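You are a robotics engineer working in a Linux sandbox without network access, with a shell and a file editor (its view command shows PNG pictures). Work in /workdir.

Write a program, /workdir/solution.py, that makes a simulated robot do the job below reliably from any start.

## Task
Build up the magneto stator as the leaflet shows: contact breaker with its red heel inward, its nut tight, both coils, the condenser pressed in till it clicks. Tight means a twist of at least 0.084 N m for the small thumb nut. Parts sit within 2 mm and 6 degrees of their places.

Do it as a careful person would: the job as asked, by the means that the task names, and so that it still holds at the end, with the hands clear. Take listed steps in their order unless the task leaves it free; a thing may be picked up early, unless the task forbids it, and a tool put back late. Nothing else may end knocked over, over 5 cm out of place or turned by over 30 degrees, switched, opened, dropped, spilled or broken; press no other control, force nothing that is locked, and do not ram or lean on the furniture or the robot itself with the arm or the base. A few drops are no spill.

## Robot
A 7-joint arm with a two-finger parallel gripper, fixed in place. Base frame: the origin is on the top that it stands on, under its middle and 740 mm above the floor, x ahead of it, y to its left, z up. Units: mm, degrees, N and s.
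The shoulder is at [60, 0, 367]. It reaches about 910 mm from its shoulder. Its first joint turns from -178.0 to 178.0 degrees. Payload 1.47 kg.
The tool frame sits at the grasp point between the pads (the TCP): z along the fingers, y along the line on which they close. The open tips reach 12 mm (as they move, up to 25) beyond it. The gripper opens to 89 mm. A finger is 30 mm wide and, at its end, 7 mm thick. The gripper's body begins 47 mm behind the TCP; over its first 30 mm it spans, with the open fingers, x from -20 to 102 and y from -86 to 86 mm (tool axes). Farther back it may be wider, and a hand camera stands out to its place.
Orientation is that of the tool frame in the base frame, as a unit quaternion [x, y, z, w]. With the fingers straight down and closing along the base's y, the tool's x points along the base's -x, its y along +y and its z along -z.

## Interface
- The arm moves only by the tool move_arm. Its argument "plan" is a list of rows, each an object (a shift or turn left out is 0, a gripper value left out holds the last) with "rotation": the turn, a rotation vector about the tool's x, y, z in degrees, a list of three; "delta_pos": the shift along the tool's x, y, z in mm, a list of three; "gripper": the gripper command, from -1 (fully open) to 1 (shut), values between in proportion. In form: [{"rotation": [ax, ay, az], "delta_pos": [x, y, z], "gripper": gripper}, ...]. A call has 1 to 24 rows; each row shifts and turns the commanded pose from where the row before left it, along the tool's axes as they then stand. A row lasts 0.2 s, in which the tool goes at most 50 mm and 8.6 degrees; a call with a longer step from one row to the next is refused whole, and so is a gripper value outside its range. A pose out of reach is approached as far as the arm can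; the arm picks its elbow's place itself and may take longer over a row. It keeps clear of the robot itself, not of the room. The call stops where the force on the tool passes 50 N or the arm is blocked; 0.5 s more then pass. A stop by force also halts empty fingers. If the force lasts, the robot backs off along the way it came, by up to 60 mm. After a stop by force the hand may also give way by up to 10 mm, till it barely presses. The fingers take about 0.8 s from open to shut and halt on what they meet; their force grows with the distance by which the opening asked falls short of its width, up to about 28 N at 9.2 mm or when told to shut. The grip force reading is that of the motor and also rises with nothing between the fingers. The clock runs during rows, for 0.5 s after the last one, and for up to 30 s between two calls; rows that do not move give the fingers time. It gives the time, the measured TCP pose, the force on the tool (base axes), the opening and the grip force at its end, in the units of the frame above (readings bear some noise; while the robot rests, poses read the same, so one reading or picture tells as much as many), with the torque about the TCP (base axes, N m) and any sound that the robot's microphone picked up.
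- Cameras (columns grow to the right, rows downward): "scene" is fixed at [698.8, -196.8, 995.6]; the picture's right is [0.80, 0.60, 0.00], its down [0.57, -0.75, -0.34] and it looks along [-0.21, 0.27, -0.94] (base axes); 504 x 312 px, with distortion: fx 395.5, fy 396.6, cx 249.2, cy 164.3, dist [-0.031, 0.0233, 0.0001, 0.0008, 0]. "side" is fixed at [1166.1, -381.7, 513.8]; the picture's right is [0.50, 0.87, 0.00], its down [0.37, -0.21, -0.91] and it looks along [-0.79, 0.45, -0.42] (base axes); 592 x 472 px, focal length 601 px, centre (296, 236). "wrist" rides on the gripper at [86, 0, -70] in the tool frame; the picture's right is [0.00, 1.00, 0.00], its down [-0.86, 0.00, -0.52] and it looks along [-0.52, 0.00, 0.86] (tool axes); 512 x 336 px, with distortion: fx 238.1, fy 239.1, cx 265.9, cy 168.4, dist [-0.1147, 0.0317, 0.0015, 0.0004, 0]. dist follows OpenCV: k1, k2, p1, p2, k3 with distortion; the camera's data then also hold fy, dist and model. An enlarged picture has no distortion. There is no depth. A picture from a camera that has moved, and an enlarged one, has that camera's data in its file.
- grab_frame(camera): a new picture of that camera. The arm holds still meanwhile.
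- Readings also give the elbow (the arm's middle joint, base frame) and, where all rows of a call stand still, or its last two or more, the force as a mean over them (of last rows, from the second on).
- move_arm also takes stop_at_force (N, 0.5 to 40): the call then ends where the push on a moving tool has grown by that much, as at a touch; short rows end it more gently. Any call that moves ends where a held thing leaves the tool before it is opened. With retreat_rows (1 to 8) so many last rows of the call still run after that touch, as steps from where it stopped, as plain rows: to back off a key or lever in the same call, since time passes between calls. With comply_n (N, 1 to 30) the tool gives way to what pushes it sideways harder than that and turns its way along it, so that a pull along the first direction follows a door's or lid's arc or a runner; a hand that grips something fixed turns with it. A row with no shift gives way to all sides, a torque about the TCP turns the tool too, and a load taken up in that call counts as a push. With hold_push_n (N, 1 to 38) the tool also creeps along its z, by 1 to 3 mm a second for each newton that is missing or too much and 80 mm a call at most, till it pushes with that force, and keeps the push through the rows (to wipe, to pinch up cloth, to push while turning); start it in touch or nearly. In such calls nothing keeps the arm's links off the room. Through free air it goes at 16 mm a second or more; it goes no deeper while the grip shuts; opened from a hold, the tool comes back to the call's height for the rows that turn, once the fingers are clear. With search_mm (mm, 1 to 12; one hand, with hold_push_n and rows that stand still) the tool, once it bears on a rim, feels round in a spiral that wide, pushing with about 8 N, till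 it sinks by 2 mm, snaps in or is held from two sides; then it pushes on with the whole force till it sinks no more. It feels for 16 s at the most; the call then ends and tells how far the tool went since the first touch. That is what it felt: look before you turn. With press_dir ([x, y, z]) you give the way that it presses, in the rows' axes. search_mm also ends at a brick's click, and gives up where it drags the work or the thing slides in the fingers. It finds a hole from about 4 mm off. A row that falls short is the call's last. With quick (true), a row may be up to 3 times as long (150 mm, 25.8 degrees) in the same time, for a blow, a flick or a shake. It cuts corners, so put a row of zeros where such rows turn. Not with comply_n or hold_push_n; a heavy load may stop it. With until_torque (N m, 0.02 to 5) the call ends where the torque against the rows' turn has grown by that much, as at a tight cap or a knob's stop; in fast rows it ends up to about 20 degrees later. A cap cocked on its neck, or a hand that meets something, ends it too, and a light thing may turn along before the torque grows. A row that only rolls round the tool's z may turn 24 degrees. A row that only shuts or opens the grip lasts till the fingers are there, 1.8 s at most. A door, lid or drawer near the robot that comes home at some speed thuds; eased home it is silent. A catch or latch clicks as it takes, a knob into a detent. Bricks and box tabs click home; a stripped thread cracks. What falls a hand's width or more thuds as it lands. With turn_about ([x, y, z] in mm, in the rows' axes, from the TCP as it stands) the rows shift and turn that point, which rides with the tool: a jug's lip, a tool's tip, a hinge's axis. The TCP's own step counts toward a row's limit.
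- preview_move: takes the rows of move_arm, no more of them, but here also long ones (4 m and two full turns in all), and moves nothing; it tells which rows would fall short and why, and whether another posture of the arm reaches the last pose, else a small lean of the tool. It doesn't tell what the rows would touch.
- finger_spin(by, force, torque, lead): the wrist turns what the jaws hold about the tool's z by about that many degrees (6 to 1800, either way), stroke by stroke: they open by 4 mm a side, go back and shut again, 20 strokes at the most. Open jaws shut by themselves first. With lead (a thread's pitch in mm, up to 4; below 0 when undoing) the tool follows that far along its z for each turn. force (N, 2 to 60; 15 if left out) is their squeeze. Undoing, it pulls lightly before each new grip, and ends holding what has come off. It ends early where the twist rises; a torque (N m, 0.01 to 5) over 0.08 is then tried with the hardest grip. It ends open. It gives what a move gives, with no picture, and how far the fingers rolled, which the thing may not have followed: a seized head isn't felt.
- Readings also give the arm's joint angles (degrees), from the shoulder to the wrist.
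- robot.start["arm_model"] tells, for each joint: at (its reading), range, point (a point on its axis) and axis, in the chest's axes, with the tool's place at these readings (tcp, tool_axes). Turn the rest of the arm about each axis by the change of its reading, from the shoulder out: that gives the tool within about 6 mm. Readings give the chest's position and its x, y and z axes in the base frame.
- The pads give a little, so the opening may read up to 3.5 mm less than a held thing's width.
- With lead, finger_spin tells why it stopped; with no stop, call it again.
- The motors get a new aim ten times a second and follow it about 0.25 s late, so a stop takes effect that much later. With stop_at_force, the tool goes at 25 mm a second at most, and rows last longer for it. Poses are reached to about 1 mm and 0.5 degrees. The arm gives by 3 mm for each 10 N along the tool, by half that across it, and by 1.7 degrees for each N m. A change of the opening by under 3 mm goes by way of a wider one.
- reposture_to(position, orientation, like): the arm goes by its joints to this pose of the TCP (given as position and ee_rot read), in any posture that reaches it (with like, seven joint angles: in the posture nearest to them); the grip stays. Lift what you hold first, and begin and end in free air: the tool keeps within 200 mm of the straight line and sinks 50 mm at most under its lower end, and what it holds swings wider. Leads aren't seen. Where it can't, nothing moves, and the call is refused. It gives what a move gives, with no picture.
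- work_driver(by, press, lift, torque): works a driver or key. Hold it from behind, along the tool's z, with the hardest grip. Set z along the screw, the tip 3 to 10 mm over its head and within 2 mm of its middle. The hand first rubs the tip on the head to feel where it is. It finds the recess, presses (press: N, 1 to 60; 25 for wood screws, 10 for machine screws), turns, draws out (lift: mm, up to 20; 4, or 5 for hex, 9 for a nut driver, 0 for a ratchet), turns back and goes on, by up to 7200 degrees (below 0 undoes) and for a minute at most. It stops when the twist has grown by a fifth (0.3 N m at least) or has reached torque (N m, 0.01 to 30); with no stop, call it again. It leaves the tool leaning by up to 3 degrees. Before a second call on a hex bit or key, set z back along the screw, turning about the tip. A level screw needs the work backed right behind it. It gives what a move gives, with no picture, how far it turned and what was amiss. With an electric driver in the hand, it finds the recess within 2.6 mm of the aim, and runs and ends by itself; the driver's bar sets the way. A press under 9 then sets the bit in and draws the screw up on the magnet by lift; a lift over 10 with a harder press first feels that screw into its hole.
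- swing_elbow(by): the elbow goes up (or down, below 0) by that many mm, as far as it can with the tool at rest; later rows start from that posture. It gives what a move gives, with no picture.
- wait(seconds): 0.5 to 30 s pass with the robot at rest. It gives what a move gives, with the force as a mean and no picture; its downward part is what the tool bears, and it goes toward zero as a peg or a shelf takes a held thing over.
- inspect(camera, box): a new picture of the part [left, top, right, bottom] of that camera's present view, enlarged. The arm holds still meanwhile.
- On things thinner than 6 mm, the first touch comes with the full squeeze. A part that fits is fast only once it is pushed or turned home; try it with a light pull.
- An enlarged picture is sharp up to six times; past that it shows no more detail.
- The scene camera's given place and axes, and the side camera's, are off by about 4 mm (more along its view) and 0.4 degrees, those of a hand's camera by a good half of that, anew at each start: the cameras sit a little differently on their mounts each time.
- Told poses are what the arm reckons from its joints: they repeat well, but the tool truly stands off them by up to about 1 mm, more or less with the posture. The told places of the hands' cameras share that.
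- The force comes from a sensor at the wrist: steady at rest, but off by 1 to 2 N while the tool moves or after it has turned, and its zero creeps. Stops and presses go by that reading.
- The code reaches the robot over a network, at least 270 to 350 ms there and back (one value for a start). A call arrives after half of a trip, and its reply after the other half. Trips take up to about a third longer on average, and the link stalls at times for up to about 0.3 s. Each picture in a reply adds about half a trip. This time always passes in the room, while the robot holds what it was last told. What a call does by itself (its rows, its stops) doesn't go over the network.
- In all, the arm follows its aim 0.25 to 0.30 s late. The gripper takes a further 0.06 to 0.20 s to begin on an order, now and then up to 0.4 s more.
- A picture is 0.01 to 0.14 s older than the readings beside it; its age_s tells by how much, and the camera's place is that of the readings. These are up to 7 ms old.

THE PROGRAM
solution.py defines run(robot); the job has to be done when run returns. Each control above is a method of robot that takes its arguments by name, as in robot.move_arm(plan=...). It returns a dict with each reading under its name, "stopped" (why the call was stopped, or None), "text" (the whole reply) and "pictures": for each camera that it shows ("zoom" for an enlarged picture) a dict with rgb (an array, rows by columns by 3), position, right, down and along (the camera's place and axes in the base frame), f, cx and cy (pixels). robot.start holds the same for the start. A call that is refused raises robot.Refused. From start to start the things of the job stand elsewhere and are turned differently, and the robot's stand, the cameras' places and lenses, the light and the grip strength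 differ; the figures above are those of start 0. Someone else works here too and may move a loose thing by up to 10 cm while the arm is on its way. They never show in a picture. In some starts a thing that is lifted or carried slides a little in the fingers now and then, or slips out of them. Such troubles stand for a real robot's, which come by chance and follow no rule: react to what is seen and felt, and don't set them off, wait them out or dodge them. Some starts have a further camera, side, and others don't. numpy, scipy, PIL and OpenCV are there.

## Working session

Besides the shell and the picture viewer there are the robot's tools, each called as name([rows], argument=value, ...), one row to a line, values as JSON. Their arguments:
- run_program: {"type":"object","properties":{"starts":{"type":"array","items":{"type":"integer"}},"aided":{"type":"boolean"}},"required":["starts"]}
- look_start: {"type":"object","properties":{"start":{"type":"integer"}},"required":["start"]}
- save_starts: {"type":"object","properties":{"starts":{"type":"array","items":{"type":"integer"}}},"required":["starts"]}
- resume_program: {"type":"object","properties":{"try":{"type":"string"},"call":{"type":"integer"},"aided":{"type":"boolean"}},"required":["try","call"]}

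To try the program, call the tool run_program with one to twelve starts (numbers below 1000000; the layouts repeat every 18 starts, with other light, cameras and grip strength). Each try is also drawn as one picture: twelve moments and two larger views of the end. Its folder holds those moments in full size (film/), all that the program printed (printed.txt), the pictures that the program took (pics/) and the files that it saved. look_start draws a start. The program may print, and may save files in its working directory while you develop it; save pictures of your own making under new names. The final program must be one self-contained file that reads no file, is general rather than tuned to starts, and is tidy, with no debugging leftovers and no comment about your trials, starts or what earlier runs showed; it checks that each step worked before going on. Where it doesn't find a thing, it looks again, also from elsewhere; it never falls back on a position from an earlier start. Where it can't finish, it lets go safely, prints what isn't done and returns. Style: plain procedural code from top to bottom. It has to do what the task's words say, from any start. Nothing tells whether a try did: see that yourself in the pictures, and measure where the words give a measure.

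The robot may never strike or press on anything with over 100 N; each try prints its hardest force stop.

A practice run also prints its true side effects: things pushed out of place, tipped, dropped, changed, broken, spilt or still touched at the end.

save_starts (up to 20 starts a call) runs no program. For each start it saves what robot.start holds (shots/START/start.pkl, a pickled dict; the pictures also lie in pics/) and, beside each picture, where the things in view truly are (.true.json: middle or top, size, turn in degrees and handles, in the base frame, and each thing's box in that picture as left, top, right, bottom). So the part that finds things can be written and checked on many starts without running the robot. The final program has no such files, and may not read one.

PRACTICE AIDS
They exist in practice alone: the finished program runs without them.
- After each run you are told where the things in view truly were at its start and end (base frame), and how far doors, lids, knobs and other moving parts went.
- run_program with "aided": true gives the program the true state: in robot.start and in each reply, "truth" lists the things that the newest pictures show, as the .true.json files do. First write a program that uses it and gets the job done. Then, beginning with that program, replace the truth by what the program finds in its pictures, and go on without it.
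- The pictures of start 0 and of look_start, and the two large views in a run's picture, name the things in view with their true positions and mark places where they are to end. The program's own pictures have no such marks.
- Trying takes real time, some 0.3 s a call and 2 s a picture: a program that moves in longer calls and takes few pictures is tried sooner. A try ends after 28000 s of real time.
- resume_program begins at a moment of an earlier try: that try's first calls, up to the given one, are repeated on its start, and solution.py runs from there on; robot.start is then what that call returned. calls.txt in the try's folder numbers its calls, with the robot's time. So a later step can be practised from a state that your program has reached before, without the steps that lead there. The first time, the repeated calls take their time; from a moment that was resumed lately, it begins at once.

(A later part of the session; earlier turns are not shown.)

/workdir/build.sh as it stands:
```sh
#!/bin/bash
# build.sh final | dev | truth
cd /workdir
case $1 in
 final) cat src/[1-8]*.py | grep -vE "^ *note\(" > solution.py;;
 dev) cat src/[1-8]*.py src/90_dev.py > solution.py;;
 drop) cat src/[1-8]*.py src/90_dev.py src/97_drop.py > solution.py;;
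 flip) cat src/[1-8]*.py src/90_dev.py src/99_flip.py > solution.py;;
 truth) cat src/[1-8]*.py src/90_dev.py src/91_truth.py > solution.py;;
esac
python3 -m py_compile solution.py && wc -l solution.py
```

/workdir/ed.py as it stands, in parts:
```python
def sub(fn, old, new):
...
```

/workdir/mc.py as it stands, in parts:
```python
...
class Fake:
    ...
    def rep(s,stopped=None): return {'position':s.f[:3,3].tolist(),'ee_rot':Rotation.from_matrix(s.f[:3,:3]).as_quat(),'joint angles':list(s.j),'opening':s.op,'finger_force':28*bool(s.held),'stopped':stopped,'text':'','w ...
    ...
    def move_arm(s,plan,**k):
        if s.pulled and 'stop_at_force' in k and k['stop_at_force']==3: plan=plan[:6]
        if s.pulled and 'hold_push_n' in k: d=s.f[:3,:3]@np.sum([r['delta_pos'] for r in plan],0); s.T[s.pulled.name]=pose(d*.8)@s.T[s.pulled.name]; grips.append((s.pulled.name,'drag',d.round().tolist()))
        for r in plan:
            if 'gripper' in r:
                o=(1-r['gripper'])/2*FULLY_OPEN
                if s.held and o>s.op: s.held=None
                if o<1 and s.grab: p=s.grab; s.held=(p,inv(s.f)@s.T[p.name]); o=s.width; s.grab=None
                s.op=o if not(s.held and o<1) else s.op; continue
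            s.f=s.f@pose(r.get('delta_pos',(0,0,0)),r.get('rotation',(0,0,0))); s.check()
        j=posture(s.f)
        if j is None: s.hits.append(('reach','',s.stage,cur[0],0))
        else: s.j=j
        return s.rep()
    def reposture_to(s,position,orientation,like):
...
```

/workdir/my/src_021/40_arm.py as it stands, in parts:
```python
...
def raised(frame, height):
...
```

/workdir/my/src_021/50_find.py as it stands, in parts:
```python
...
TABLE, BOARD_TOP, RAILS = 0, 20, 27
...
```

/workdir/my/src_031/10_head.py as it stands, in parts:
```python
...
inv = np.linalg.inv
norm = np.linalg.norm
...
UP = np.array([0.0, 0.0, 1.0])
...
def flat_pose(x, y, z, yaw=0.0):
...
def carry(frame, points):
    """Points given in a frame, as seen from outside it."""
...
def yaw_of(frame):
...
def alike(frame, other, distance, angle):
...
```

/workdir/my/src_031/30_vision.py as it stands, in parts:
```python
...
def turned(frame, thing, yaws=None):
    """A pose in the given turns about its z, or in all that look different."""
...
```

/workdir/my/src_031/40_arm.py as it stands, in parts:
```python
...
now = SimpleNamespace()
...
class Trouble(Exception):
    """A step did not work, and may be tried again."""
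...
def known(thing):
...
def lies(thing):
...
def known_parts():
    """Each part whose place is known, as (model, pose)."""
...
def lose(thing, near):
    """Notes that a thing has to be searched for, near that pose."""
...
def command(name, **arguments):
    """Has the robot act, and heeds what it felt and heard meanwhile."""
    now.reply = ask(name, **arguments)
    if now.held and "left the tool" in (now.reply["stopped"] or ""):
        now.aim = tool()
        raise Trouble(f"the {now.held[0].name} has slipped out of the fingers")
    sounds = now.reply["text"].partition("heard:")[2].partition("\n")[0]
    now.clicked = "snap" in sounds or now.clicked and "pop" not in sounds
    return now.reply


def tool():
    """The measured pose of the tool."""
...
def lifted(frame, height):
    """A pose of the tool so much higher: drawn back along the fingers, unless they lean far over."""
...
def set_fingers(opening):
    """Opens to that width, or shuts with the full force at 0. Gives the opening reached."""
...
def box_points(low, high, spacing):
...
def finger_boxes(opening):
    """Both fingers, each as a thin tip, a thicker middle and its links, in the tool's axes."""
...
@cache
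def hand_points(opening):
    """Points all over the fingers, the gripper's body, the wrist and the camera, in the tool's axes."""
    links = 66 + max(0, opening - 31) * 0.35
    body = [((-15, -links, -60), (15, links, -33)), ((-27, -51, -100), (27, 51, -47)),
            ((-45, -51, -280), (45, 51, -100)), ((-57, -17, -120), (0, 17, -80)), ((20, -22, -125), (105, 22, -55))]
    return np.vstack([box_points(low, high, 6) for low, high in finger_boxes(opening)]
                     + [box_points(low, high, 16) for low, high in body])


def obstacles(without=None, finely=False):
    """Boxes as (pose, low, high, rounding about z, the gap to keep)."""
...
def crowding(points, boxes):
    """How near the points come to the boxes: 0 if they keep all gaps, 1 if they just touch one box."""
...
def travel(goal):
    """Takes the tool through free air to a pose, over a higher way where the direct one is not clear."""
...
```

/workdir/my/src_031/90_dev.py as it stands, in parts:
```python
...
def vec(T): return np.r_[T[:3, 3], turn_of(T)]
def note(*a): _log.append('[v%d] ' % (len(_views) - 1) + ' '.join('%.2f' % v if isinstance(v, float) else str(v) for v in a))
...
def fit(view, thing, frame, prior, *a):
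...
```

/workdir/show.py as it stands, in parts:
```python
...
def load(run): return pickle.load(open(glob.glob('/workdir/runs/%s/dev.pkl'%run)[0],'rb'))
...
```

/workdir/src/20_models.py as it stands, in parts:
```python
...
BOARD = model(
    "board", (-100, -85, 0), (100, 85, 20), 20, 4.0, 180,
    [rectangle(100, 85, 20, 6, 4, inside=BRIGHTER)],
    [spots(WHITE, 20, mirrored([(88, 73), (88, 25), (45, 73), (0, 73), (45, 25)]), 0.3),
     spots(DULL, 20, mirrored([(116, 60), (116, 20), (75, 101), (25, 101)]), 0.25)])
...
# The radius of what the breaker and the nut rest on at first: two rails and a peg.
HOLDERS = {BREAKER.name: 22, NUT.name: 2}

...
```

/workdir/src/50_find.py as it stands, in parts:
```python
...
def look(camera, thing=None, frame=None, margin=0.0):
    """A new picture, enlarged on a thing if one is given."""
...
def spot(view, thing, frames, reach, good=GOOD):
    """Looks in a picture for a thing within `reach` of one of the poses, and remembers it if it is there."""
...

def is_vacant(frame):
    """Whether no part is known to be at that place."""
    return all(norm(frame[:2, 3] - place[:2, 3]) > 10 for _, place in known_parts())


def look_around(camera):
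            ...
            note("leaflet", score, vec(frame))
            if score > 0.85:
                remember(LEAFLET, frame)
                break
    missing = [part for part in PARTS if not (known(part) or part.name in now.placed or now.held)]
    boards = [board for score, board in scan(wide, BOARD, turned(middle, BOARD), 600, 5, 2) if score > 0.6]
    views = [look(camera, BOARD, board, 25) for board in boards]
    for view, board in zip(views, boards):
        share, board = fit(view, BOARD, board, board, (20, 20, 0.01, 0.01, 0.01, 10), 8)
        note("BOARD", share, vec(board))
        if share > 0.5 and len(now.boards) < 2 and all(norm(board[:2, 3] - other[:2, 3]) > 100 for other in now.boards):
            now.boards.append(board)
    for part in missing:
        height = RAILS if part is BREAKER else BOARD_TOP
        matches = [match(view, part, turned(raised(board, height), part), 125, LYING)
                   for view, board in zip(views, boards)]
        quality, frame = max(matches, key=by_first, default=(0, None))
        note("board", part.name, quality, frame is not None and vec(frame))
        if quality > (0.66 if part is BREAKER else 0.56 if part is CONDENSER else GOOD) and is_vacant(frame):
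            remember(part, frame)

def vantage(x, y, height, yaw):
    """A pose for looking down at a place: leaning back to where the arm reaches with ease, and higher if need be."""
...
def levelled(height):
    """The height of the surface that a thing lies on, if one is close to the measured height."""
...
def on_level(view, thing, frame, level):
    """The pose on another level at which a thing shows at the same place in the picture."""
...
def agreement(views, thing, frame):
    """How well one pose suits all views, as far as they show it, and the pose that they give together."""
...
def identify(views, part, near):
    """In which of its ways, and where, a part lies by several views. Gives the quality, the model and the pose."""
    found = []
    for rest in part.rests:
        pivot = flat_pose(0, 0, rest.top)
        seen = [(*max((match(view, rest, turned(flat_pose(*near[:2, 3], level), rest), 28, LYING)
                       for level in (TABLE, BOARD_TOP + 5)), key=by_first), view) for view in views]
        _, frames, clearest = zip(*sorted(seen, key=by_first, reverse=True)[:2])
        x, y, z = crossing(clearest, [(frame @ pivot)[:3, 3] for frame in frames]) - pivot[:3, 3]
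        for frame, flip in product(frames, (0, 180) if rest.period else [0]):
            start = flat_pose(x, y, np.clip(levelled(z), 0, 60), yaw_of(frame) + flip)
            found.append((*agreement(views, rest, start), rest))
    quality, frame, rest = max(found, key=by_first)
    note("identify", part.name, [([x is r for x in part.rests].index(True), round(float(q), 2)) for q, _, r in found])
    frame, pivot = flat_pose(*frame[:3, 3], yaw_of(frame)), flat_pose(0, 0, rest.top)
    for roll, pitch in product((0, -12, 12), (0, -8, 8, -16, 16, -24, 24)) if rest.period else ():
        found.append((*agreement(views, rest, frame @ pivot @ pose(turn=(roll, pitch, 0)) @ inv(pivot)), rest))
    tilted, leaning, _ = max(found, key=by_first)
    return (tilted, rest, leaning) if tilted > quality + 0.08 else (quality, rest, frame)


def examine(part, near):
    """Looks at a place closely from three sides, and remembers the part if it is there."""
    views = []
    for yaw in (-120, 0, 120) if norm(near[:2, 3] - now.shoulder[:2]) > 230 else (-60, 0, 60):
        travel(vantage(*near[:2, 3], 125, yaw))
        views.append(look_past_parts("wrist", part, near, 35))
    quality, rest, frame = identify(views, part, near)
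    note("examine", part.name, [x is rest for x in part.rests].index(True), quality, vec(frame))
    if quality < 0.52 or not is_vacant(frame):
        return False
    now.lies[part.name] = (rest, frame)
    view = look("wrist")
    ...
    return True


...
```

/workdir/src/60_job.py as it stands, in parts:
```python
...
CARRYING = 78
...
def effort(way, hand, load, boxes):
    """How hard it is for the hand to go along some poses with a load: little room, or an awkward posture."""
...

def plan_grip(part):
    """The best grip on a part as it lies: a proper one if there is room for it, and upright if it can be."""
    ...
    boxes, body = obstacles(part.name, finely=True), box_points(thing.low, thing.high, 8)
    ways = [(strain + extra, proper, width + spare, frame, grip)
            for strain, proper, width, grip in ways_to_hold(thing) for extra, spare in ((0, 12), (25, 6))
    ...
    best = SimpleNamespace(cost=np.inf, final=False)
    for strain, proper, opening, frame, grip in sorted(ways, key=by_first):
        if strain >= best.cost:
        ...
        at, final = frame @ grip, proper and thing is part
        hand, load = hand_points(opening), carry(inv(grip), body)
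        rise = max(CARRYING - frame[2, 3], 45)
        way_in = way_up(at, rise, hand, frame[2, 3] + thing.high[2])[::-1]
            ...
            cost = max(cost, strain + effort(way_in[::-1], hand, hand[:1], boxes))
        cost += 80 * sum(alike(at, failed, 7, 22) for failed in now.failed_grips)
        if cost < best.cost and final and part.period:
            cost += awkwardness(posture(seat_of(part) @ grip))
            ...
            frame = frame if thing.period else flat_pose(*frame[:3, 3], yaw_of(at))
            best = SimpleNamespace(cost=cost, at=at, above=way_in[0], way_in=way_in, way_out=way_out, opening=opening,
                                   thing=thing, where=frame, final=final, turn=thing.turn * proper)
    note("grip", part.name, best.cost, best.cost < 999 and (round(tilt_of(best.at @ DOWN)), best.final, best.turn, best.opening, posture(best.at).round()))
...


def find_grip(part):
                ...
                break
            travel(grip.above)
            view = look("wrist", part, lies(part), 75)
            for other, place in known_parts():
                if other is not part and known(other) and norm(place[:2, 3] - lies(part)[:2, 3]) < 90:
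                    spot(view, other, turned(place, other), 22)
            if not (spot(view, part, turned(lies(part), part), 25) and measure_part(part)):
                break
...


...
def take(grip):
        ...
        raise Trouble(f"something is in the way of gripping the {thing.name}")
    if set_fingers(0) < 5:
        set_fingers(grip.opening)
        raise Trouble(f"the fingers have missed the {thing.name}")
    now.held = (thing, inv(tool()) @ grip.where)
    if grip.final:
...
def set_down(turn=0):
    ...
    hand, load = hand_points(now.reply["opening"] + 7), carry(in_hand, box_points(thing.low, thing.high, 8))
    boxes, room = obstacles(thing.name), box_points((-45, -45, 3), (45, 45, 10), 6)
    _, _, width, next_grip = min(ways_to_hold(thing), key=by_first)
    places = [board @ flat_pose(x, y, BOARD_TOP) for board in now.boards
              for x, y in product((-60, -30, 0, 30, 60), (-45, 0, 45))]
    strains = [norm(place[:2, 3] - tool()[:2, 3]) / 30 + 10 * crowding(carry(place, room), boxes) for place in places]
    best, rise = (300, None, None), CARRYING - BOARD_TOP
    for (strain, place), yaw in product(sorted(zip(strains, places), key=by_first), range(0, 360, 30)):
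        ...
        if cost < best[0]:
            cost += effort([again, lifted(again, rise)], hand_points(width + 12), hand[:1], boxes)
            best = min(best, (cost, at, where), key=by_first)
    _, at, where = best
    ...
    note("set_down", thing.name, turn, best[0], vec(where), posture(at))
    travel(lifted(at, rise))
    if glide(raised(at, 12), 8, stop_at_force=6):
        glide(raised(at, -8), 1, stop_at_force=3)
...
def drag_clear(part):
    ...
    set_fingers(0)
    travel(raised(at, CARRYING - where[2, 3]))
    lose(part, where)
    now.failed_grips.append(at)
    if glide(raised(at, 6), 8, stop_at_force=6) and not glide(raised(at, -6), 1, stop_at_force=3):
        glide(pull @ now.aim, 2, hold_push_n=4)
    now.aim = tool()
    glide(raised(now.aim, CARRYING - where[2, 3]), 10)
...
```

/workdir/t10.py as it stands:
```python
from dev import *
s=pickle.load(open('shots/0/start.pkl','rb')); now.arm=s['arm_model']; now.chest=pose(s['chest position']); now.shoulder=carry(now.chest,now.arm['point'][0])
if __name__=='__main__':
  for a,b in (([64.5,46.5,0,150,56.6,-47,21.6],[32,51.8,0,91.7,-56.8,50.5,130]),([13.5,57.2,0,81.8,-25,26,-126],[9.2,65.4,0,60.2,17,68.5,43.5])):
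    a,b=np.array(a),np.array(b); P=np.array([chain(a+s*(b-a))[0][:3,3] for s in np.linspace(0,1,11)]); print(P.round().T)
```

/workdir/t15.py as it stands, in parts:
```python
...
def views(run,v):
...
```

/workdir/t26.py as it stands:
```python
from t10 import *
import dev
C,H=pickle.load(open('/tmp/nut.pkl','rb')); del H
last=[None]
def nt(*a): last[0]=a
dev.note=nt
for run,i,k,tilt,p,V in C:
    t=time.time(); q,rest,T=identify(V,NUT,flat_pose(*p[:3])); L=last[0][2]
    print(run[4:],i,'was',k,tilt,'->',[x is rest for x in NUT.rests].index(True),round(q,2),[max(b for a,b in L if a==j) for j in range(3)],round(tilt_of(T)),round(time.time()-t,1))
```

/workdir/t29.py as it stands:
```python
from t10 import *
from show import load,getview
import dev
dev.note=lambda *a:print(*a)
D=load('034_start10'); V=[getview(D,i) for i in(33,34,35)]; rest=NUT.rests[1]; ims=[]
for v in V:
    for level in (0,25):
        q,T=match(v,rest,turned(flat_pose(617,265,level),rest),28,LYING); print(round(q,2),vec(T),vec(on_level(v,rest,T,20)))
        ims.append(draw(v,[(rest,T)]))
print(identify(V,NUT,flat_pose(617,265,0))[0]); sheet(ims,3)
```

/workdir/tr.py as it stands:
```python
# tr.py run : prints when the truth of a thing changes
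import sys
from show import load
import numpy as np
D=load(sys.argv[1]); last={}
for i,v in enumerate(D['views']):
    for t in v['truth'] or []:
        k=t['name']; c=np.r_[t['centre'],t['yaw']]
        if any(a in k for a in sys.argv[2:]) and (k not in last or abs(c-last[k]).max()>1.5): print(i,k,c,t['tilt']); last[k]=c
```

```bash
cd /workdir && cp -r src my/src_034 && python3 - <<'E'
from ed import *
# boards
sub('50_find.py','''        share, board = fit(view, BOARD, board, board, (20, 20, 0.01, 0.01, 0.01, 10), 8)
        note("BOARD", share, vec(board))
        if share > 0.5 and len(now.boards) < 2 and all(norm(board[:2, 3] - other[:2, 3]) > 100 for other in now.boards):
            now.boards.append(board)
''','''        share, board = fit(view, BOARD, board, board, (20, 20, 8, 0.01, 0.01, 10), 8)
        note("BOARD", share, vec(board))
        if share > 0.4 and len(now.boards) < 2 and all(norm(board[:2, 3] - other[:2, 3]) > 100 for other in now.boards):
            now.boards.append(raised(board, TABLE - board[2, 3]))
''')
# identify
sub('50_find.py','''        for frame, flip in product(frames, (0, 180) if rest.period else [0]):
            start = flat_pose(x, y, np.clip(levelled(z), 0, 60), yaw_of(frame) + flip)
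            found.append((*agreement(views, rest, start), rest))
''','''        starts = [flat_pose(x, y, np.clip(levelled(z), 0, 60), yaw_of(frame)) for frame in frames]
        starts += [on_level(clearest[0], rest, frames[0], level) for level in (TABLE, BOARD_TOP)]
        for start in starts:
            found += [(*agreement(views, rest, frame), rest) for frame in turned(start, rest, (0, 180))]
''')
# neighbours
sub('50_find.py','''def is_vacant(frame):''','''def spot_neighbours(view, part, near):
    """Measures anew the other loose parts round a place."""
    for other, place in known_parts():
        if other.name != part.name and known(other) and norm(place[:2, 3] - near[:2, 3]) < 90:
            spot(view, other, turned(place, other), 22)


def is_vacant(frame):''')
sub('50_find.py','''        travel(vantage(*near[:2, 3], 125, yaw))
        views.append''','''        travel(vantage(*near[:2, 3], 125, yaw))
        if not views:
            spot_neighbours(look("wrist"), part, near)
        views.append''')
sub('60_job.py','''            for other, place in known_parts():
                if other is not part and known(other) and norm(place[:2, 3] - lies(part)[:2, 3]) < 90:
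                    spot(view, other, turned(place, other), 22)
''','''            spot_neighbours(view, part, lies(part))
''')
# grip
sub('60_job.py','''    ways = [(strain + extra, proper, width + spare, frame, grip)''','''    ways = [(strain + extra, proper, width, width + spare, frame, grip)''')
sub('60_job.py','''    for strain, proper, opening, frame, grip in sorted(ways, key=by_first):''','''    for strain, proper, width, opening, frame, grip in sorted(ways, key=by_first):''')
sub('60_job.py','''        hand, load = hand_points(opening), carry(inv(grip), body)
        rise''','''        hand, load = np.vstack([hand_points(opening), finger_points(width)]), carry(inv(grip), body)
        rise''')
sub('60_job.py','''            best = SimpleNamespace(cost=cost, at=at, above=way_in[0], way_in=way_in, way_out=way_out, opening=opening,
                                   thing=thing, where=frame, final=final, turn=thing.turn * proper)''','''            best = SimpleNamespace(cost=cost, at=at, above=way_in[0], way_in=way_in, way_out=way_out, thing=thing,
                                   where=frame, width=width, opening=opening, final=final, turn=thing.turn * proper)''')
sub('60_job.py','''    if set_fingers(0) < 5:
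        set_fingers(grip.opening)
        raise Trouble(f"the fingers have missed the {thing.name}")
''','''    if not 5 < set_fingers(0) < grip.width + 2.5:
        set_fingers(grip.opening)
        raise Trouble(f"the fingers have not closed on the {thing.name}")
''')
sub('40_arm.py','''@cache
def hand_points(opening):''','''@cache
def finger_points(opening):
    return np.vstack([box_points(low, high, 6) for low, high in finger_boxes(opening)])


@cache
def hand_points(opening):''')
sub('40_arm.py','''    return np.vstack([box_points(low, high, 6) for low, high in finger_boxes(opening)]
                     + [box_points(low, high, 16) for low, high in body])''','''    return np.vstack([finger_points(opening)] + [box_points(low, high, 16) for low, high in body])''')
sub('40_arm.py','''    if now.held and "left the tool" in (now.reply["stopped"] or ""):''','''    if now.held and (now.reply["opening"] < 5 or "left the tool" in (now.reply["stopped"] or "")):''')
sub('20_models.py','''NUT.name: 2}''','''NUT.name: 3.5}''')
# place
sub('60_job.py','''    boxes, room = obstacles(thing.name), box_points((-45, -45, 3), (45, 45, 10), 6)
''','''    boxes = obstacles(thing.name)
    raised_boxes = [(*box[:4], 70) for box in boxes if carry(box[0], box[2])[2] > BOARD_TOP + 1]
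''')
sub('60_job.py','''    strains = [norm(place[:2, 3] - tool()[:2, 3]) / 30 + 10 * crowding(carry(place, room), boxes) for place in places]
''','''    strains = [norm(place[:2, 3] - tool()[:2, 3]) / 30 + 60 * crowding(carry(place, [UP]), raised_boxes)
               for place in places]
''')
E
grep -n "raised_boxes" src/60_job.py; python3 t26.py 2>&1 | awk '{print $1,$4,$5,$7,$8,$NF}' | paste - - - - | column -t; sed -i 's/^print(identify.*/q,r,T=identify(V,NUT,flat_pose(617,265,0)); print(q,vec(T))/' t29.py; python3 t29.py | tail -2
```

```text
174:    raised_boxes = [(*box[:4], 70) for box in boxes if carry(box[0], box[2])[2] > BOARD_TOP + 1]
178:    strains = [norm(place[:2, 3] - tool()[:2, 3]) / 30 + 60 * crowding(carry(place, [UP]), raised_boxes)
identify thumb nut [(0, 0.42), (0, 0.42), (0, 0.31), (0, 0.31), (1, 0.62), (1, 0.55), (1, 0.63), (1, 0.53), (1, 0.3), (1, 0.25), (1, 0.75), (1, 0.63), (2, 0.4), (2, 0.39), (2, 0.4), (2, 0.41), (2, 0.36), (2, 0.36), (2, 0.29), (2, 0.29)]
0.7510682181467235 [616.69 266.27  19.9    0.     0.    60.98]bash: column: command not found
```

```bash
cd /workdir && (python3 mc.py 0 18 > /tmp/mc.txt 2>&1; python3 mc.py 100 170 >> /tmp/mc.txt 2>&1) & cd /workdir; python3 t26.py 2>&1 | awk '{print $1,$4,$5,$7,$8,$NF";"}' | paste - - - -; wait; cut -c1-250 /tmp/mc.txt
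```

```text
start0 1 90 1 0.74 6.5;	start0 0 0 0 0.75 4.8;	start10 1 90 1 0.61 5.7;	start10 1 90 1 0.75 5.5;
start10 0 0 0 0.78 4.4;	start15 0 0 0 0.79 4.4;	start6 0 0 0 0.76 4.3;	start55 1 -1 1 0.68 5.3;
start55 1 -1 1 0.71 5.3;	start55 1 -1 1 0.49 5.5;	start55 1 -1 1 0.77 5.4;	start55 0 -1 0 0.77 4.4;
start67 1 -1 1 0.71 5.8;	start67 0 -1 0 0.76 4.5;	start2019 0 -1 0 0.84 4.5;	start2019 1 -1 1 0.78 5.8;
start2019 0 -1 0 0.77 4.6;	start2024 0 -1 0 0.83 4.6;	start1 1 90 1 0.72 5.8;	start1 1 90 1 0.81 5.7;
start1 1 90 1 0.81 5.7;	start1 1 90 1 0.75 5.6;	start1 0 180 2 0.79 6.2;	start13 0 0 0 0.78 4.6;
start16 0 180 2 0.77 6.3;	start16 0 180 2 0.77 7.5;	start16 0 180 2 0.76 7.5;	start2 1 90 1 0.78 6.5;
start2 1 90 1 0.68 5.5;	start2 1 90 1 0.73 4.8;	start2 1 90 1 0.8 5.3;	start2 0 0 0 0.8 4.2;
start4 0 0 0 0.77 4.3;	start4 1 90 1 0.71 6.1;	start4 1 90 1 0.76 6.5;	start4 0 0 0 0.75 5.4;
start8 1 90 1 0.74 6.3;	start8 1 90 1 0.74 5.6;	start8 1 90 1 0.77 5.9;	start8 0 0 0 0.76 4.6;
106 None {('hand', 'stand', 'take', 'ignit'): 3.7, ('hand', 'ignition coil', 'take', 'ignit'): 2.6} [('ignition coil', 'drag', 231.0), ('ignition coil', 'drag', 231.0), ('ignition coil', 'drag', 232.0), ('ignition coil', 'drag', 232.0), ('ignition co
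154 None {('reach', '', 'take', 'ignit'): 0.0} [('ignition coil', 108, True, 17)]
```

```bash
cd /workdir && python3 - <<'E'
s=open('mc.py').read()
s=s.replace("""        else: s.j=j
        return s.rep()""","""        else: s.j=j
        return s.rep('touch' if s.pulled and k.get('stop_at_force')==3 else None)""")
open('mc.py','w').write(s)
E
python3 mc.py 106 107 | cut -c1-200
./build.sh flip
```

```text
106 None {} [('ignition coil', 'drag', 231.0), ('ignition coil', 'drag', [0.0, 18.0, -0.0])]
1694 solution.py
```

run_program(starts=[3,8,14], aided=true)

```text
start 3: the program ran to its end; ended at 627 s after 322 calls; force stops 0; side effects: none; picture: runs/035_start3/film.png
truly, at the start (base frame, mm): stator plate middle [510.0, 131.0, 26.0], turned 58.0 degrees; ignition coil middle [215.0, 234.0, 30.0], turned -36.0 degrees; lighting coil middle [785.0, 259.0, 30.0], turned 80.0 degrees; contact breaker middle [303.0, 150.0, 32.0], turned -6.0 degrees; small thumb nut middle [321.0, 220.0, 31.0], turned -14.0 degrees; condenser middle [732.0, 156.0, 34.0], turned -19.0 degrees
truly, at the end (base frame, mm): stator plate middle [510.0, 131.0, 26.0], turned 58.0 degrees; ignition coil middle [215.0, 234.0, 30.0], turned -36.0 degrees; lighting coil middle [785.0, 259.0, 30.0], turned 80.0 degrees; contact breaker middle [303.0, 150.0, 32.0], turned -6.0 degrees; small thumb nut middle [692.0, 207.0, 31.0], turned -21.0 degrees; condenser middle [732.0, 156.0, 34.0], turned -19.0 degrees; stator fittings board middle [751.0, 198.0, 10.0], turned -10.0 degrees; stator leaflet middle [400.0, 437.0, 133.0], turned 2.0 degrees

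start 8: the program ran to its end; ended at 683 s after 350 calls; force stops 0; side effects: none; picture: runs/035_start8/film.png
truly, at the start (base frame, mm): stator plate middle [212.0, 444.0, 26.0], turned 30.0 degrees; ignition coil middle [13.0, 267.0, 30.0], turned 8.0 degrees; lighting coil middle [444.0, 590.0, 30.0], turned 171.0 degrees; contact breaker middle [141.0, 280.0, 32.0], turned 49.0 degrees; small thumb nut middle [94.0, 335.0, 31.0], turned 41.0 degrees; condenser middle [423.0, 677.0, 34.0], turned 117.0 degrees; stator leaflet middle [72.0, 595.0, 133.0], turned 49.0 degrees; stator parts board middle [94.0, 282.0, 14.0], turned 41.0 degrees; stator fittings board middle [380.0, 599.0, 10.0], turned 46.0 degrees
truly, at the end (base frame, mm): stator plate middle [212.0, 444.0, 26.0], turned 30.0 degrees; ignition coil middle [13.0, 267.0, 30.0], turned 8.0 degrees; lighting coil middle [444.0, 590.0, 30.0], turned 171.0 degrees; contact breaker middle [141.0, 280.0, 32.0], turned 49.0 degrees; small thumb nut middle [338.0, 556.0, 31.0], turned 54.0 degrees; condenser middle [423.0, 677.0, 34.0], turned 117.0 degrees; stator fittings board middle [380.0, 599.0, 10.0], turned 46.0 degrees; stator leaflet middle [72.0, 595.0, 133.0], turned 49.0 degrees

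start 14: the program ran to its end; ended at 726 s after 400 calls; force stops 0; side effects: none; picture: runs/035_start14/film.png
truly, at the start (base frame, mm): stator plate middle [453.0, 178.0, 26.0], turned -125.0 degrees; ignition coil middle [723.0, 355.0, 30.0], turned 42.0 degrees; lighting coil middle [405.0, 24.0, 30.0], turned 29.0 degrees; contact breaker middle [607.0, 310.0, 32.0], turned -128.0 degrees; small thumb nut middle [657.0, 257.0, 31.0], turned -136.0 degrees; condenser middle [373.0, -10.0, 34.0], turned -146.0 degrees; stator leaflet middle [661.0, -56.0, 133.0], turned -127.0 degrees; stator fittings board middle [348.0, 2.0, 10.0], turned -141.0 degrees
truly, at the end (base frame, mm): stator plate middle [453.0, 178.0, 26.0], turned -125.0 degrees; ignition coil middle [723.0, 355.0, 30.0], turned 42.0 degrees; lighting coil middle [405.0, 25.0, 30.0], turned 29.0 degrees; contact breaker middle [607.0, 310.0, 32.0], turned -128.0 degrees; small thumb nut middle [288.0, -18.0, 27.0], turned -29.0 degrees; condenser middle [373.0, -10.0, 34.0], turned -146.0 degrees; stator fittings board middle [348.0, 2.0, 10.0], turned -141.0 degrees; stator leaflet middle [661.0, -56.0, 133.0], turned -127.0 degrees
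Not done: thumb nut. Troubles: reposture_to was refused: it found no way there; nothing moved; reposture_to was refused: it found no way there; nothing moved; reposture_to was refused: it found no way there; nothing moved.
```

```bash
cd /workdir && for s in 3 8 14; do echo == $s; grep -h "TROUBLE\|IS \|set_down\|drag\|INVERT\|BOARD\|grip " runs/035_start$s/dev.txt | grep -v "^  >" | cut -c1-130 | sed 's/thumb nut//' | head -42; done; tail -32 runs/035_start14/dev.txt | cut -c1-170; tail -12 runs/035_start14/calls.txt | cut -c1-330
```

```text
== 3
[v5] BOARD 0.98 [272.7  189.93   9.7    0.    -0.   166.47]
[v5] BOARD 0.99 [745.73 199.53   9.23   0.    -0.   170.43]
[v8] grip  0.05 (0, True, 0, 25, array([  42.,   17.,    0.,  155.,    0.,    8., -123.]))
[v10] grip  0.03 (0, True, 0, 25, array([  40.,   17.,    0.,  154.,    0.,    9., -125.]))
[v12] grip  0.01 (0, True, 0, 25, array([  40.,   17.,    0.,  154.,    0.,    9., -125.]))
[v14] set_down  0 17.25 [686.57 209.5   20.     0.    -0.   170.43] [  18.4    58.99    0.     72.58    0.06   48.65 -152
[v21] IS  ([686.0, 209.0, 31.0], -9.0, 0) [686.69 208.56  30.54]
[v21] grip  0.04 (25, False, 55, 25, array([  17.,   50.,    0.,   99.,  -48.,   11., -115.]))
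[v21] set_down  55 12.21 [693.76 215.37  25.32  38.3  -45.45  73.58] [  11.2    55.41    0.     84.54   47.95   38.76 -10
[v28] IS  ([692.0, 202.0, 26.0], 170.0, 90) [691.95 201.44  26.47]
[v28] grip  77.38 (0, False, 0, np.float64(33.0), array([  18.,   60.,    0.,   72.,   -0.,   48., -153.]))
[v28] set_down  0 11.70 [ 692.46  207.02   20.      0.     -0.   -129.76] [18.1  60.82  0.   70.91  0.18 48.08 57.82]
[v35] IS  ([692.0, 208.0, 27.0], -40.0, 90) [692.35 207.67  26.42]
[v35] grip  0.38 (58, False, 86, 25, array([  10.,   52.,    0.,  101.,  121.,   40., -153.]))
[v35] set_down  86 26.21 [697.2  203.1   30.47 -29.76 -82.24 -31.91] [ 24.81  54.12   0.    87.4  -47.01  35.32 -77.02]
[v42] IS  ([691.0, 207.0, 31.0], -20.0, 180) [691.56 207.08  30.53]
[v42] INVERTED NOW
[v42] grip  0.24 (25, False, 55, 25, array([ 20.,  51.,   0.,  94., -48.,  22., -97.]))
[v49] IS  ([691.0, 207.0, 31.0], -20.0, 180) [691.63 207.15  30.58]
[v49] grip  0.05 (25, False, 55, 25, array([  17.,   50.,    0.,   98.,  -48.,   12., -114.]))
[v49] set_down  55 11.84 [693.67 215.62  25.32  38.29 -45.45  73.57] [  11.12   55.45    0.     84.33   48.03   39.17 -10
[v56] IS  ([690.0, 201.0, 26.0], 170.0, 90) [690.58 201.    26.45]
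[v56] grip  77.37 (0, False, 0, np.float64(33.0), array([  18.,   60.,    0.,   72.,   -0.,   48., -152.]))
[v56] set_down  0 11.55 [ 692.48  207.17   20.      0.     -0.   -129.76] [18.2  61.21  0.   70.02 -0.19 48.95 58.03]
[v63] IS  ([693.0, 208.0, 26.0], -40.0, 90) [693.15 207.51  26.48]
[v63] grip  0.37 (58, False, 86, 25, array([  10.,   52.,    0.,  100.,  120.,   40., -152.]))
[v63] set_down  86 32.22 [697.27 203.08  30.47 -29.74 -82.25 -31.89] [ 24.79  54.18   0.    87.37 -47.4   35.24 -76.74]
[v70] IS  ([692.0, 208.0, 31.0], -26.0, 0) [692.21 207.35  30.54]
[v70] grip  0.01 (0, True, 0, 25, array([  18.,   60.,    0.,   71.,   -0.,   49., -118.]))
[v72] set_down  0 4.17 [692.36 207.04  20.    -0.01   0.   140.23] [  17.83   60.03    0.     70.27    0.97   50.21 -123.
[v79] IS  ([692.0, 207.0, 31.0], -21.0, 0) [692.32 206.38  30.53]
[v86] IS lighting coil ([785.0, 259.0, 30.0], 80.0, 0) [785.33 258.55  29.98]
[v97] IS condenser ([732.0, 156.0, 34.0], -19.0, 0) [732.31 156.22  33.71]
== 8
[v5] BOARD 0.91 [373.35 605.9    6.86  -0.     0.    45.81]
[v5] BOARD 0.97 [ 88.13 288.55   8.16   0.     0.    41.27]
[v8] grip  0.08 (0, True, 0, 25, array([  85.,   17.,    0.,  154.,    0.,    9., -110.]))
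[v10] grip  0.02 (0, True, 0, 25, array([  84.,   17.,    0.,  155.,    0.,    8., -111.]))
[v12] set_down  0 11.45 [ 299.26  594.24   20.     -0.     -0.   -164.19] [  67.96   54.57    0.     81.05    0.33   44.3
[v20] IS  ([299.0, 594.0, 31.0], 42.0, 0) [299.38 593.91  30.5 ]
[v20] grip  0.25 (25, False, 55, 25, array([ 68.,  48.,   0., 101., -55.,  16., -96.]))
[v20] set_down  55 5.60 [300.13 593.71  25.32  64.   -25.98 122.94] [  59.35   52.76    0.     88.73   47.03   41.44 -113
[v27] IS  ([309.0, 583.0, 26.0], 45.0, 90) [309.87 583.12  26.57]
[v27] grip  77.45 (0, False, 0, np.float64(33.0), array([  67.,   55.,    0.,   83.,    0.,   43., -159.]))
[v27] set_down  0 7.56 [306.45 587.91  20.     0.     0.   -74.2 ] [67.23 55.22  0.   81.67  0.   43.1  51.58]
[v34] IS  ([306.0, 588.0, 26.0], -164.0, 90) [306.55 588.07  26.54]
[v34] grip  0.38 (58, False, 86, 25, array([  56.,   50.,    0.,  104.,  112.,   45., -152.]))
[v34] set_down  86 40.94 [344.95 554.64  30.47 -10.67 -85.52 -11.44] [ 72.74  52.94   0.    88.01 -41.48  45.57 -61.56]
[v41] IS  ([338.0, 557.0, 31.0], -27.0, 180) [338.56 556.73  30.5 ]
[v41] INVERTED NOW
[v41] grip  0.24 (25, False, 55, 25, array([ 62.,  45.,   0., 106., -61.,  11., -97.]))
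[v48] IS  ([338.0, 557.0, 31.0], -27.0, 180) [338.43 556.75  30.51]
[v48] grip  0.21 (25, False, 55, 25, array([ 61.,  45.,   0., 106., -62.,  10., -99.]))
[v48] set_down  55 5.52 [330.34 558.29  25.32  77.19  -9.6  148.27] [  53.43   62.42    0.     68.33   30.62   65.24 -129
[v55] IS  ([344.0, 555.0, 27.0], -104.0, 90) [343.92 554.94  26.49]
[v55] grip  77.17 (0, False, 0, np.float64(25.0), array([  63.,   53.,    0.,   87.,    0.,   41., -103.]))
[v55] set_down  0 7.41 [338.53 556.11  20.     0.     0.   -74.19] [ 63.44  52.26   0.    87.33  -0.23  40.23 137.92]
[v55] TROUBLE the  has slipped out of the fingers
[v57] INVERTED NOW
[v64] IS  ([339.0, 555.0, 27.0], 75.0, 90) [339.65 555.08  26.48]
[v64] grip  77.19 (0, False, 0, np.float64(25.0), array([  63.,   52.,    0.,   87.,    0.,   40., -102.]))
[v64] set_down  0 1.79 [338.46 556.14  20.     0.    -0.   -44.2 ] [ 63.39  52.19   0.    87.37   0.15  40.3  -72.59]
[v71] IS  ([338.0, 556.0, 26.0], 46.0, 90) [338.9  555.73  26.52]
[v71] grip  0.24 (58, False, 86, 25, array([  45.,   62.,    0.,   83.,   69.,   65., -140.]))
[v71] set_down  86 26.52 [345.05 554.51  30.47 -10.65 -85.53 -11.42] [ 72.74  52.95   0.    87.89 -41.1   45.64 -61.95]
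[v78] IS  ([338.0, 556.0, 31.0], 66.0, 0) [338.3  556.7   30.46]
[v78] grip  0.04 (0, True, 0, 25, array([  63.,   51.,    0.,   87.,    0.,   42., -114.]))
[v80] set_down  0 0.68 [338.81 556.19  20.    -0.    -0.01 165.8 ] [  63.34   51.95    0.     85.75    0.29   43.57 -102.
[v88] IS  ([338.0, 556.0, 31.0], 54.0, 0) [337.91 555.71  30.46]
[v95] IS lighting coil ([444.0, 590.0, 30.0], 171.0, 0) [444.4  590.18  30.03]
[v105] IS condenser ([423.0, 677.0, 34.0], 117.0, 0) [423.46 677.52  33.89]
== 14
[v5] BOARD 1.00 [345.24  -6.45   3.08  -0.     0.    38.86]
[v5] BOARD 0.99 [651.68 301.46  -0.79  -0.     0.    44.22]
[v8] grip  0.07 (0, True, 0, 25, array([  23.,   55.,    0.,   79.,    0.,   45., -112.]))
[v10] grip  0.01 (0, True, 0, 25, array([  23.,   57.,    0.,   77.,    0.,   46., -112.]))
[v12] grip  0.00 (0, True, 0, 25, array([  23.,   57.,    0.,   77.,    0.,   46., -112.]))
[v14] set_down  0 19.33 [640.07 227.37  20.    -0.     0.   134.22] [  21.51   51.72    0.     86.19   -0.73   42.81 -112
[v21] IS  ([640.0, 227.0, 31.0], -137.0, 0) [640.11 227.14  30.5 ]
[v21] grip  0.21 (25, False, 55, 25, array([ 19.,  46.,   0., 106., -62.,  10., -99.]))
[v21] set_down  55 30.39 [321.35 -72.44  25.32  60.86 -29.12 116.91] [ -25.05   23.5     0.    141.08   18.32   44.26 -17
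[v28] IS  ([328.0, -84.0, 27.0], -141.0, 90) [328.78 -83.71  26.47]
[v28] grip  88.97 (0, False, 0, np.float64(25.0), array([ -17.,   15.,    0.,  165.,   -0.,    0., -146.]))
[v28] set_down  0 20.27 [329.83 -70.72  20.    -0.     0.   -81.28] [-14.41  14.63   0.   165.24   0.99   0.23  65.82]
[v28] TROUBLE the  has slipped out of the fingers
[v37] IS  ([328.0, -83.0, 27.0], -141.0, 90) [327.99 -82.83  26.46]
[v37] grip  89.19 (0, False, 0, np.float64(25.0), array([ -17.,   15.,    0.,  165.,   -0.,    0., -147.]))
[v37] set_down  0 21.05 [329.87 -70.73  20.    -0.     0.   -81.27] [-14.73  14.82   0.   165.28  -0.31  -0.17  66.76]
[v37] TROUBLE the  has slipped out of the fingers
[v46] IS  ([330.0, -70.0, 27.0], 9.0, 90) [330.73 -70.06  26.42]
[v46] grip  0.57 (58, False, 86, 25, array([ -42.,   40.,    0.,  126.,   35.,   69., -171.]))
[v46] set_down  86 41.26 [330.76 -77.05  30.47 -60.15 -70.02 -64.5 ] [ -0.62  15.6    0.   158.43 -88.08  27.76 -12.77]
[v53] IS  ([329.0, -70.0, 30.0], -1.0, 180) [329.23 -69.77  30.46]
[v53] INVERTED NOW
[v53] grip  1.13 (25, False, 55, 25, array([ -3.,  17.,   0., 153., -53.,  29., -18.]))
[v60] IS  ([329.0, -70.0, 30.0], -1.0, 180) [329.3  -69.75  30.48]
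[v60] grip  1.13 (25, False, 55, 25, array([ -3.,  18.,   0., 152., -47.,  31., -17.]))
[v60] set_down  55 16.30 [332.67 -62.24  25.32  32.84 -48.06  63.08] [ -29.68   16.79    0.    155.25   68.98   32.02 -16
[v67] IS  ([327.0, -75.0, 26.0], -22.0, 90) [327.02 -75.07  26.46]
[v67] grip  36.07 (58, False, 86, 25, array([ 34.,  38., -15., 136., -39.,  57., 166.]))
[v67] set_down  86 42.70 [334.77 -66.52  30.47  28.95 -82.44  31.05] [-26.78  14.53   0.   160.58 105.76  26.5    9.69]
[v67] TROUBLE the  has slipped out of the fingers
[v69] INVERTED NOW
[v76] IS  ([288.0, -18.0, 27.0], -29.0, 90) [288.26 -17.72  26.47]
[v76] grip  98.07 (20, False, 0, np.float64(25.0), array([  -7.,   11.,    0.,  165.,  103.,   19., -169.]))
[v76] TROUBLE reposture_to was refused: it found no way there; nothing moved
[v78] INVERTED NOW
[v78] grip  97.97 (20, False, 0, np.float64(25.0), array([  -7.,   11.,    0.,  165.,  103.,   19., -169.]))
[v85] IS  ([288.0, -18.0, 27.0], -29.0, 90) [288.32 -17.62  26.5 ]
[v85] grip  97.92 (20, False, 0, np.float64(25.0), array([  -7.,   11.,    0.,  165.,  103.,   19., -169.]))
[v85] TROUBLE reposture_to was refused: it found no way there; nothing moved
[v87] INVERTED NOW
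[v87] grip  97.83 (20, False, 0, np.float64(25.0), array([  -7.,   11.,    0.,  165.,  103.,   19., -169.]))
[v94] IS  ([288.0, -18.0, 27.0], -29.0, 90) [288.14 -17.87  26.47]
  > wait t678 p[289.7, -35.2, 111.2] F[3.0, -3.0, 0.0] Tz0.16 op60.0/0  
[v112] TROUBLE reposture_to was refused: it found no way there; nothing moved
  > move_a1 t679 p[289.1, -36.2, 114.5] F[3.0, -2.9, 0.0] Tz0.15 op60.0/0  
[v114] TRUTH [('ignition ', [723.0, 355.0, 30.0], 42.0, 0), ('lighting ', [405.0, 25.0, 30.0], 29.0, 0), ('contact b', [607.0, 310.0, 32.0], -128.0, 0), ('small thu', [28
[v114] INVERTED NOW
  > move_a3 t681 p[289.3, -36.3, 114.6] F[3.0, -2.8, 0.1] Tz0.15 op60.0/0  
[v114] grip thumb nut 97.78 (20, False, 0, np.float64(25.0), array([  -7.,   11.,    0.,  165.,  102.,   19., -169.]))
  > repost t686 p[339.4, -21.8, 220.1] F[3.1, -3.3, -0.9] Tz0.0 op60.0/0  
  > wait t687 p[339.3, -21.8, 219.9] F[3.1, -3.3, -0.8] Tz0.01 op60.0/0  
[v116] sighting wrist 1 0.65 0.73 [ 286.42  -18.94   10.     -0.     -0.   -125.  ]
  > repost t694 p[339.4, -22.1, 124.7] F[2.0, -1.0, 0.7] Tz0.01 op60.0/0  
  > wait t695 p[339.4, -22.1, 124.7] F[2.1, -0.8, 0.4] Tz0.02 op60.0/0  
[v117] spot condenser 22 0.80 [374.21  -9.57  18.74  -0.09   0.02  -4.95]
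  > repost t700 p[339.5, -21.9, 124.5] F[3.1, -3.4, -0.8] Tz0.0 op60.0/0  
  > wait t701 p[339.6, -21.9, 124.5] F[3.0, -3.4, -0.8] Tz0.01 op60.0/0  
  > repost t705 p[339.4, -22.4, 124.9] F[2.3, -1.1, 0.3] Tz0.01 op60.0/0  
  > wait t706 p[339.4, -22.4, 124.9] F[2.1, -1.2, 0.4] Tz0.01 op60.0/0  
[v120] identify thumb nut [(0, 0.48), (0, 0.48), (0, 0.3), (0, 0.29), (1, 0.8), (1, 0.66), (1, 0.79), (1, 0.66), (1, 0.28), (1, 0.3), (1, 0.8), (1, 0.66), (2, 0.49), (2, 
[v120] examine thumb nut 1 0.80 [ 288.2   -17.7    19.98   -0.     -0.   -119.65]
[v121] spot stator plate 120 0.20 [ 447.45  170.69   -0.17    0.02    0.   -124.37]
  > wait t716 p[339.4, -22.4, 124.9] F[2.3, -1.0, 0.3] Tz0.0 op60.0/0  
[v121] IS thumb nut ([288.0, -18.0, 27.0], -29.0, 90) [288.2  -17.7   26.48]
[v121] grip thumb nut 97.98 (20, False, 0, np.float64(25.0), array([  -7.,   11.,    0.,  165.,  103.,   19., -169.]))
  > repost t718 p[304.8, -32.4, 115.9] F[2.9, -2.3, 0.0] Tz0.1 op60.0/0  
  > wait t719 p[304.8, -32.3, 115.9] F[2.7, -2.4, 0.2] Tz0.09 op60.0/0  
  > repost t721 p[290.3, -34.9, 112.1] F[3.1, -3.0, -0.1] Tz0.17 op60.0/0  
  > wait t722 p[290.4, -34.9, 112.0] F[3.1, -3.0, -0.1] Tz0.17 op60.0/0  
[v121] TROUBLE reposture_to was refused: it found no way there; nothing moved
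  > move_a1 t724 p[289.7, -36.1, 115.1] F[2.9, -3.1, 0.0] Tz0.16 op60.0/0  
[v123] TRUTH [('ignition ', [723.0, 355.0, 30.0], 42.0, 0), ('lighting ', [405.0, 25.0, 30.0], 29.0, 0), ('contact b', [607.0, 310.0, 32.0], -128.0, 0), ('small thu', [28
  > move_a2 t726 p[289.6, -35.9, 194.8] F[3.1, -3.0, 0.0] Tz0.16 op60.0/0  
cpu 136.8 wall 820
370 706.0 s wait
371 706.3 s inspect
372 713.6 s inspect
373 715.5 s wait
374 718.0 s reposture_to
375 719.3 s wait
376 721.1 s reposture_to
377 722.4 s wait
378 723.8 s move_arm
379 724.1 s inspect
380 724.7 s inspect
381 726.1 s move_arm
```

```bash
cd /workdir && python3 - <<'E'
from ed import *
sub('60_job.py','''def plan_grip(part):''','''def misgivings(at):
    """Counts against a pose of the tool each time that one like it has not worked."""
    return 80 * sum(alike(at, failed, 7, 22) for failed in now.failed_poses)


def approach(at, above):
    """Travels to a pose over another. That one counts as failed unless the tool gets there."""
    now.failed_poses.append(at)
    travel(above)
    now.failed_poses.pop()


def plan_grip(part):''')
sub('60_job.py','''        cost += 80 * sum(alike(at, failed, 7, 22) for failed in now.failed_grips)
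''','''        cost += misgivings(at)
''')
sub('60_job.py','''            travel(grip.above)
            view =''','''            approach(grip.at, grip.above)
            view =''')
sub('60_job.py','''        travel(grip.above)
    lose(thing, grip.where)''','''        approach(grip.at, grip.above)
    lose(thing, grip.where)''')
sub('60_job.py','''            cost += effort([again, lifted(again, rise)], hand_points(width + 12), hand[:1], boxes)
''','''            cost += misgivings(at) + effort([again, lifted(again, rise)], hand_points(width + 12), hand[:1], boxes)
''')
sub('60_job.py','''    travel(lifted(at, rise))
    if glide''','''    approach(at, lifted(at, rise))
    if glide''')
sub('60_job.py','''    travel(raised(at, CARRYING - where[2, 3]))
    lose(part, where)
    now.failed_grips.append(at)
''','''    now.failed_grips.append(at)
    travel(raised(at, CARRYING - where[2, 3]))
    lose(part, where)
''')
E
sed -i 's/failed_grips/failed_poses/g' src/*.py mc.py; python3 - <<'E'
import pickle
print(pickle.load(open('/workdir/shots/0/start.pkl','rb'))['arm_model']['range'])
E
cat runs/0[23]*/dev.txt | grep -c "was refused"; grep -l "was refused" runs/0[23]*/dev.txt; python3 mc.py 0 18; ./build.sh drop
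```

```text
[[-175.0, 175.0], [-116.0, 118.0], [-175.0, 175.0], [-3.0, 181.0], [-175.0, 175.0], [-95.0, 178.0], [-175.0, 175.0]]
29
runs/021_start0/dev.txt
runs/021_start1/dev.txt
runs/021_start15/dev.txt
runs/021_start4/dev.txt
runs/035_start14/dev.txt
1722 solution.py
```

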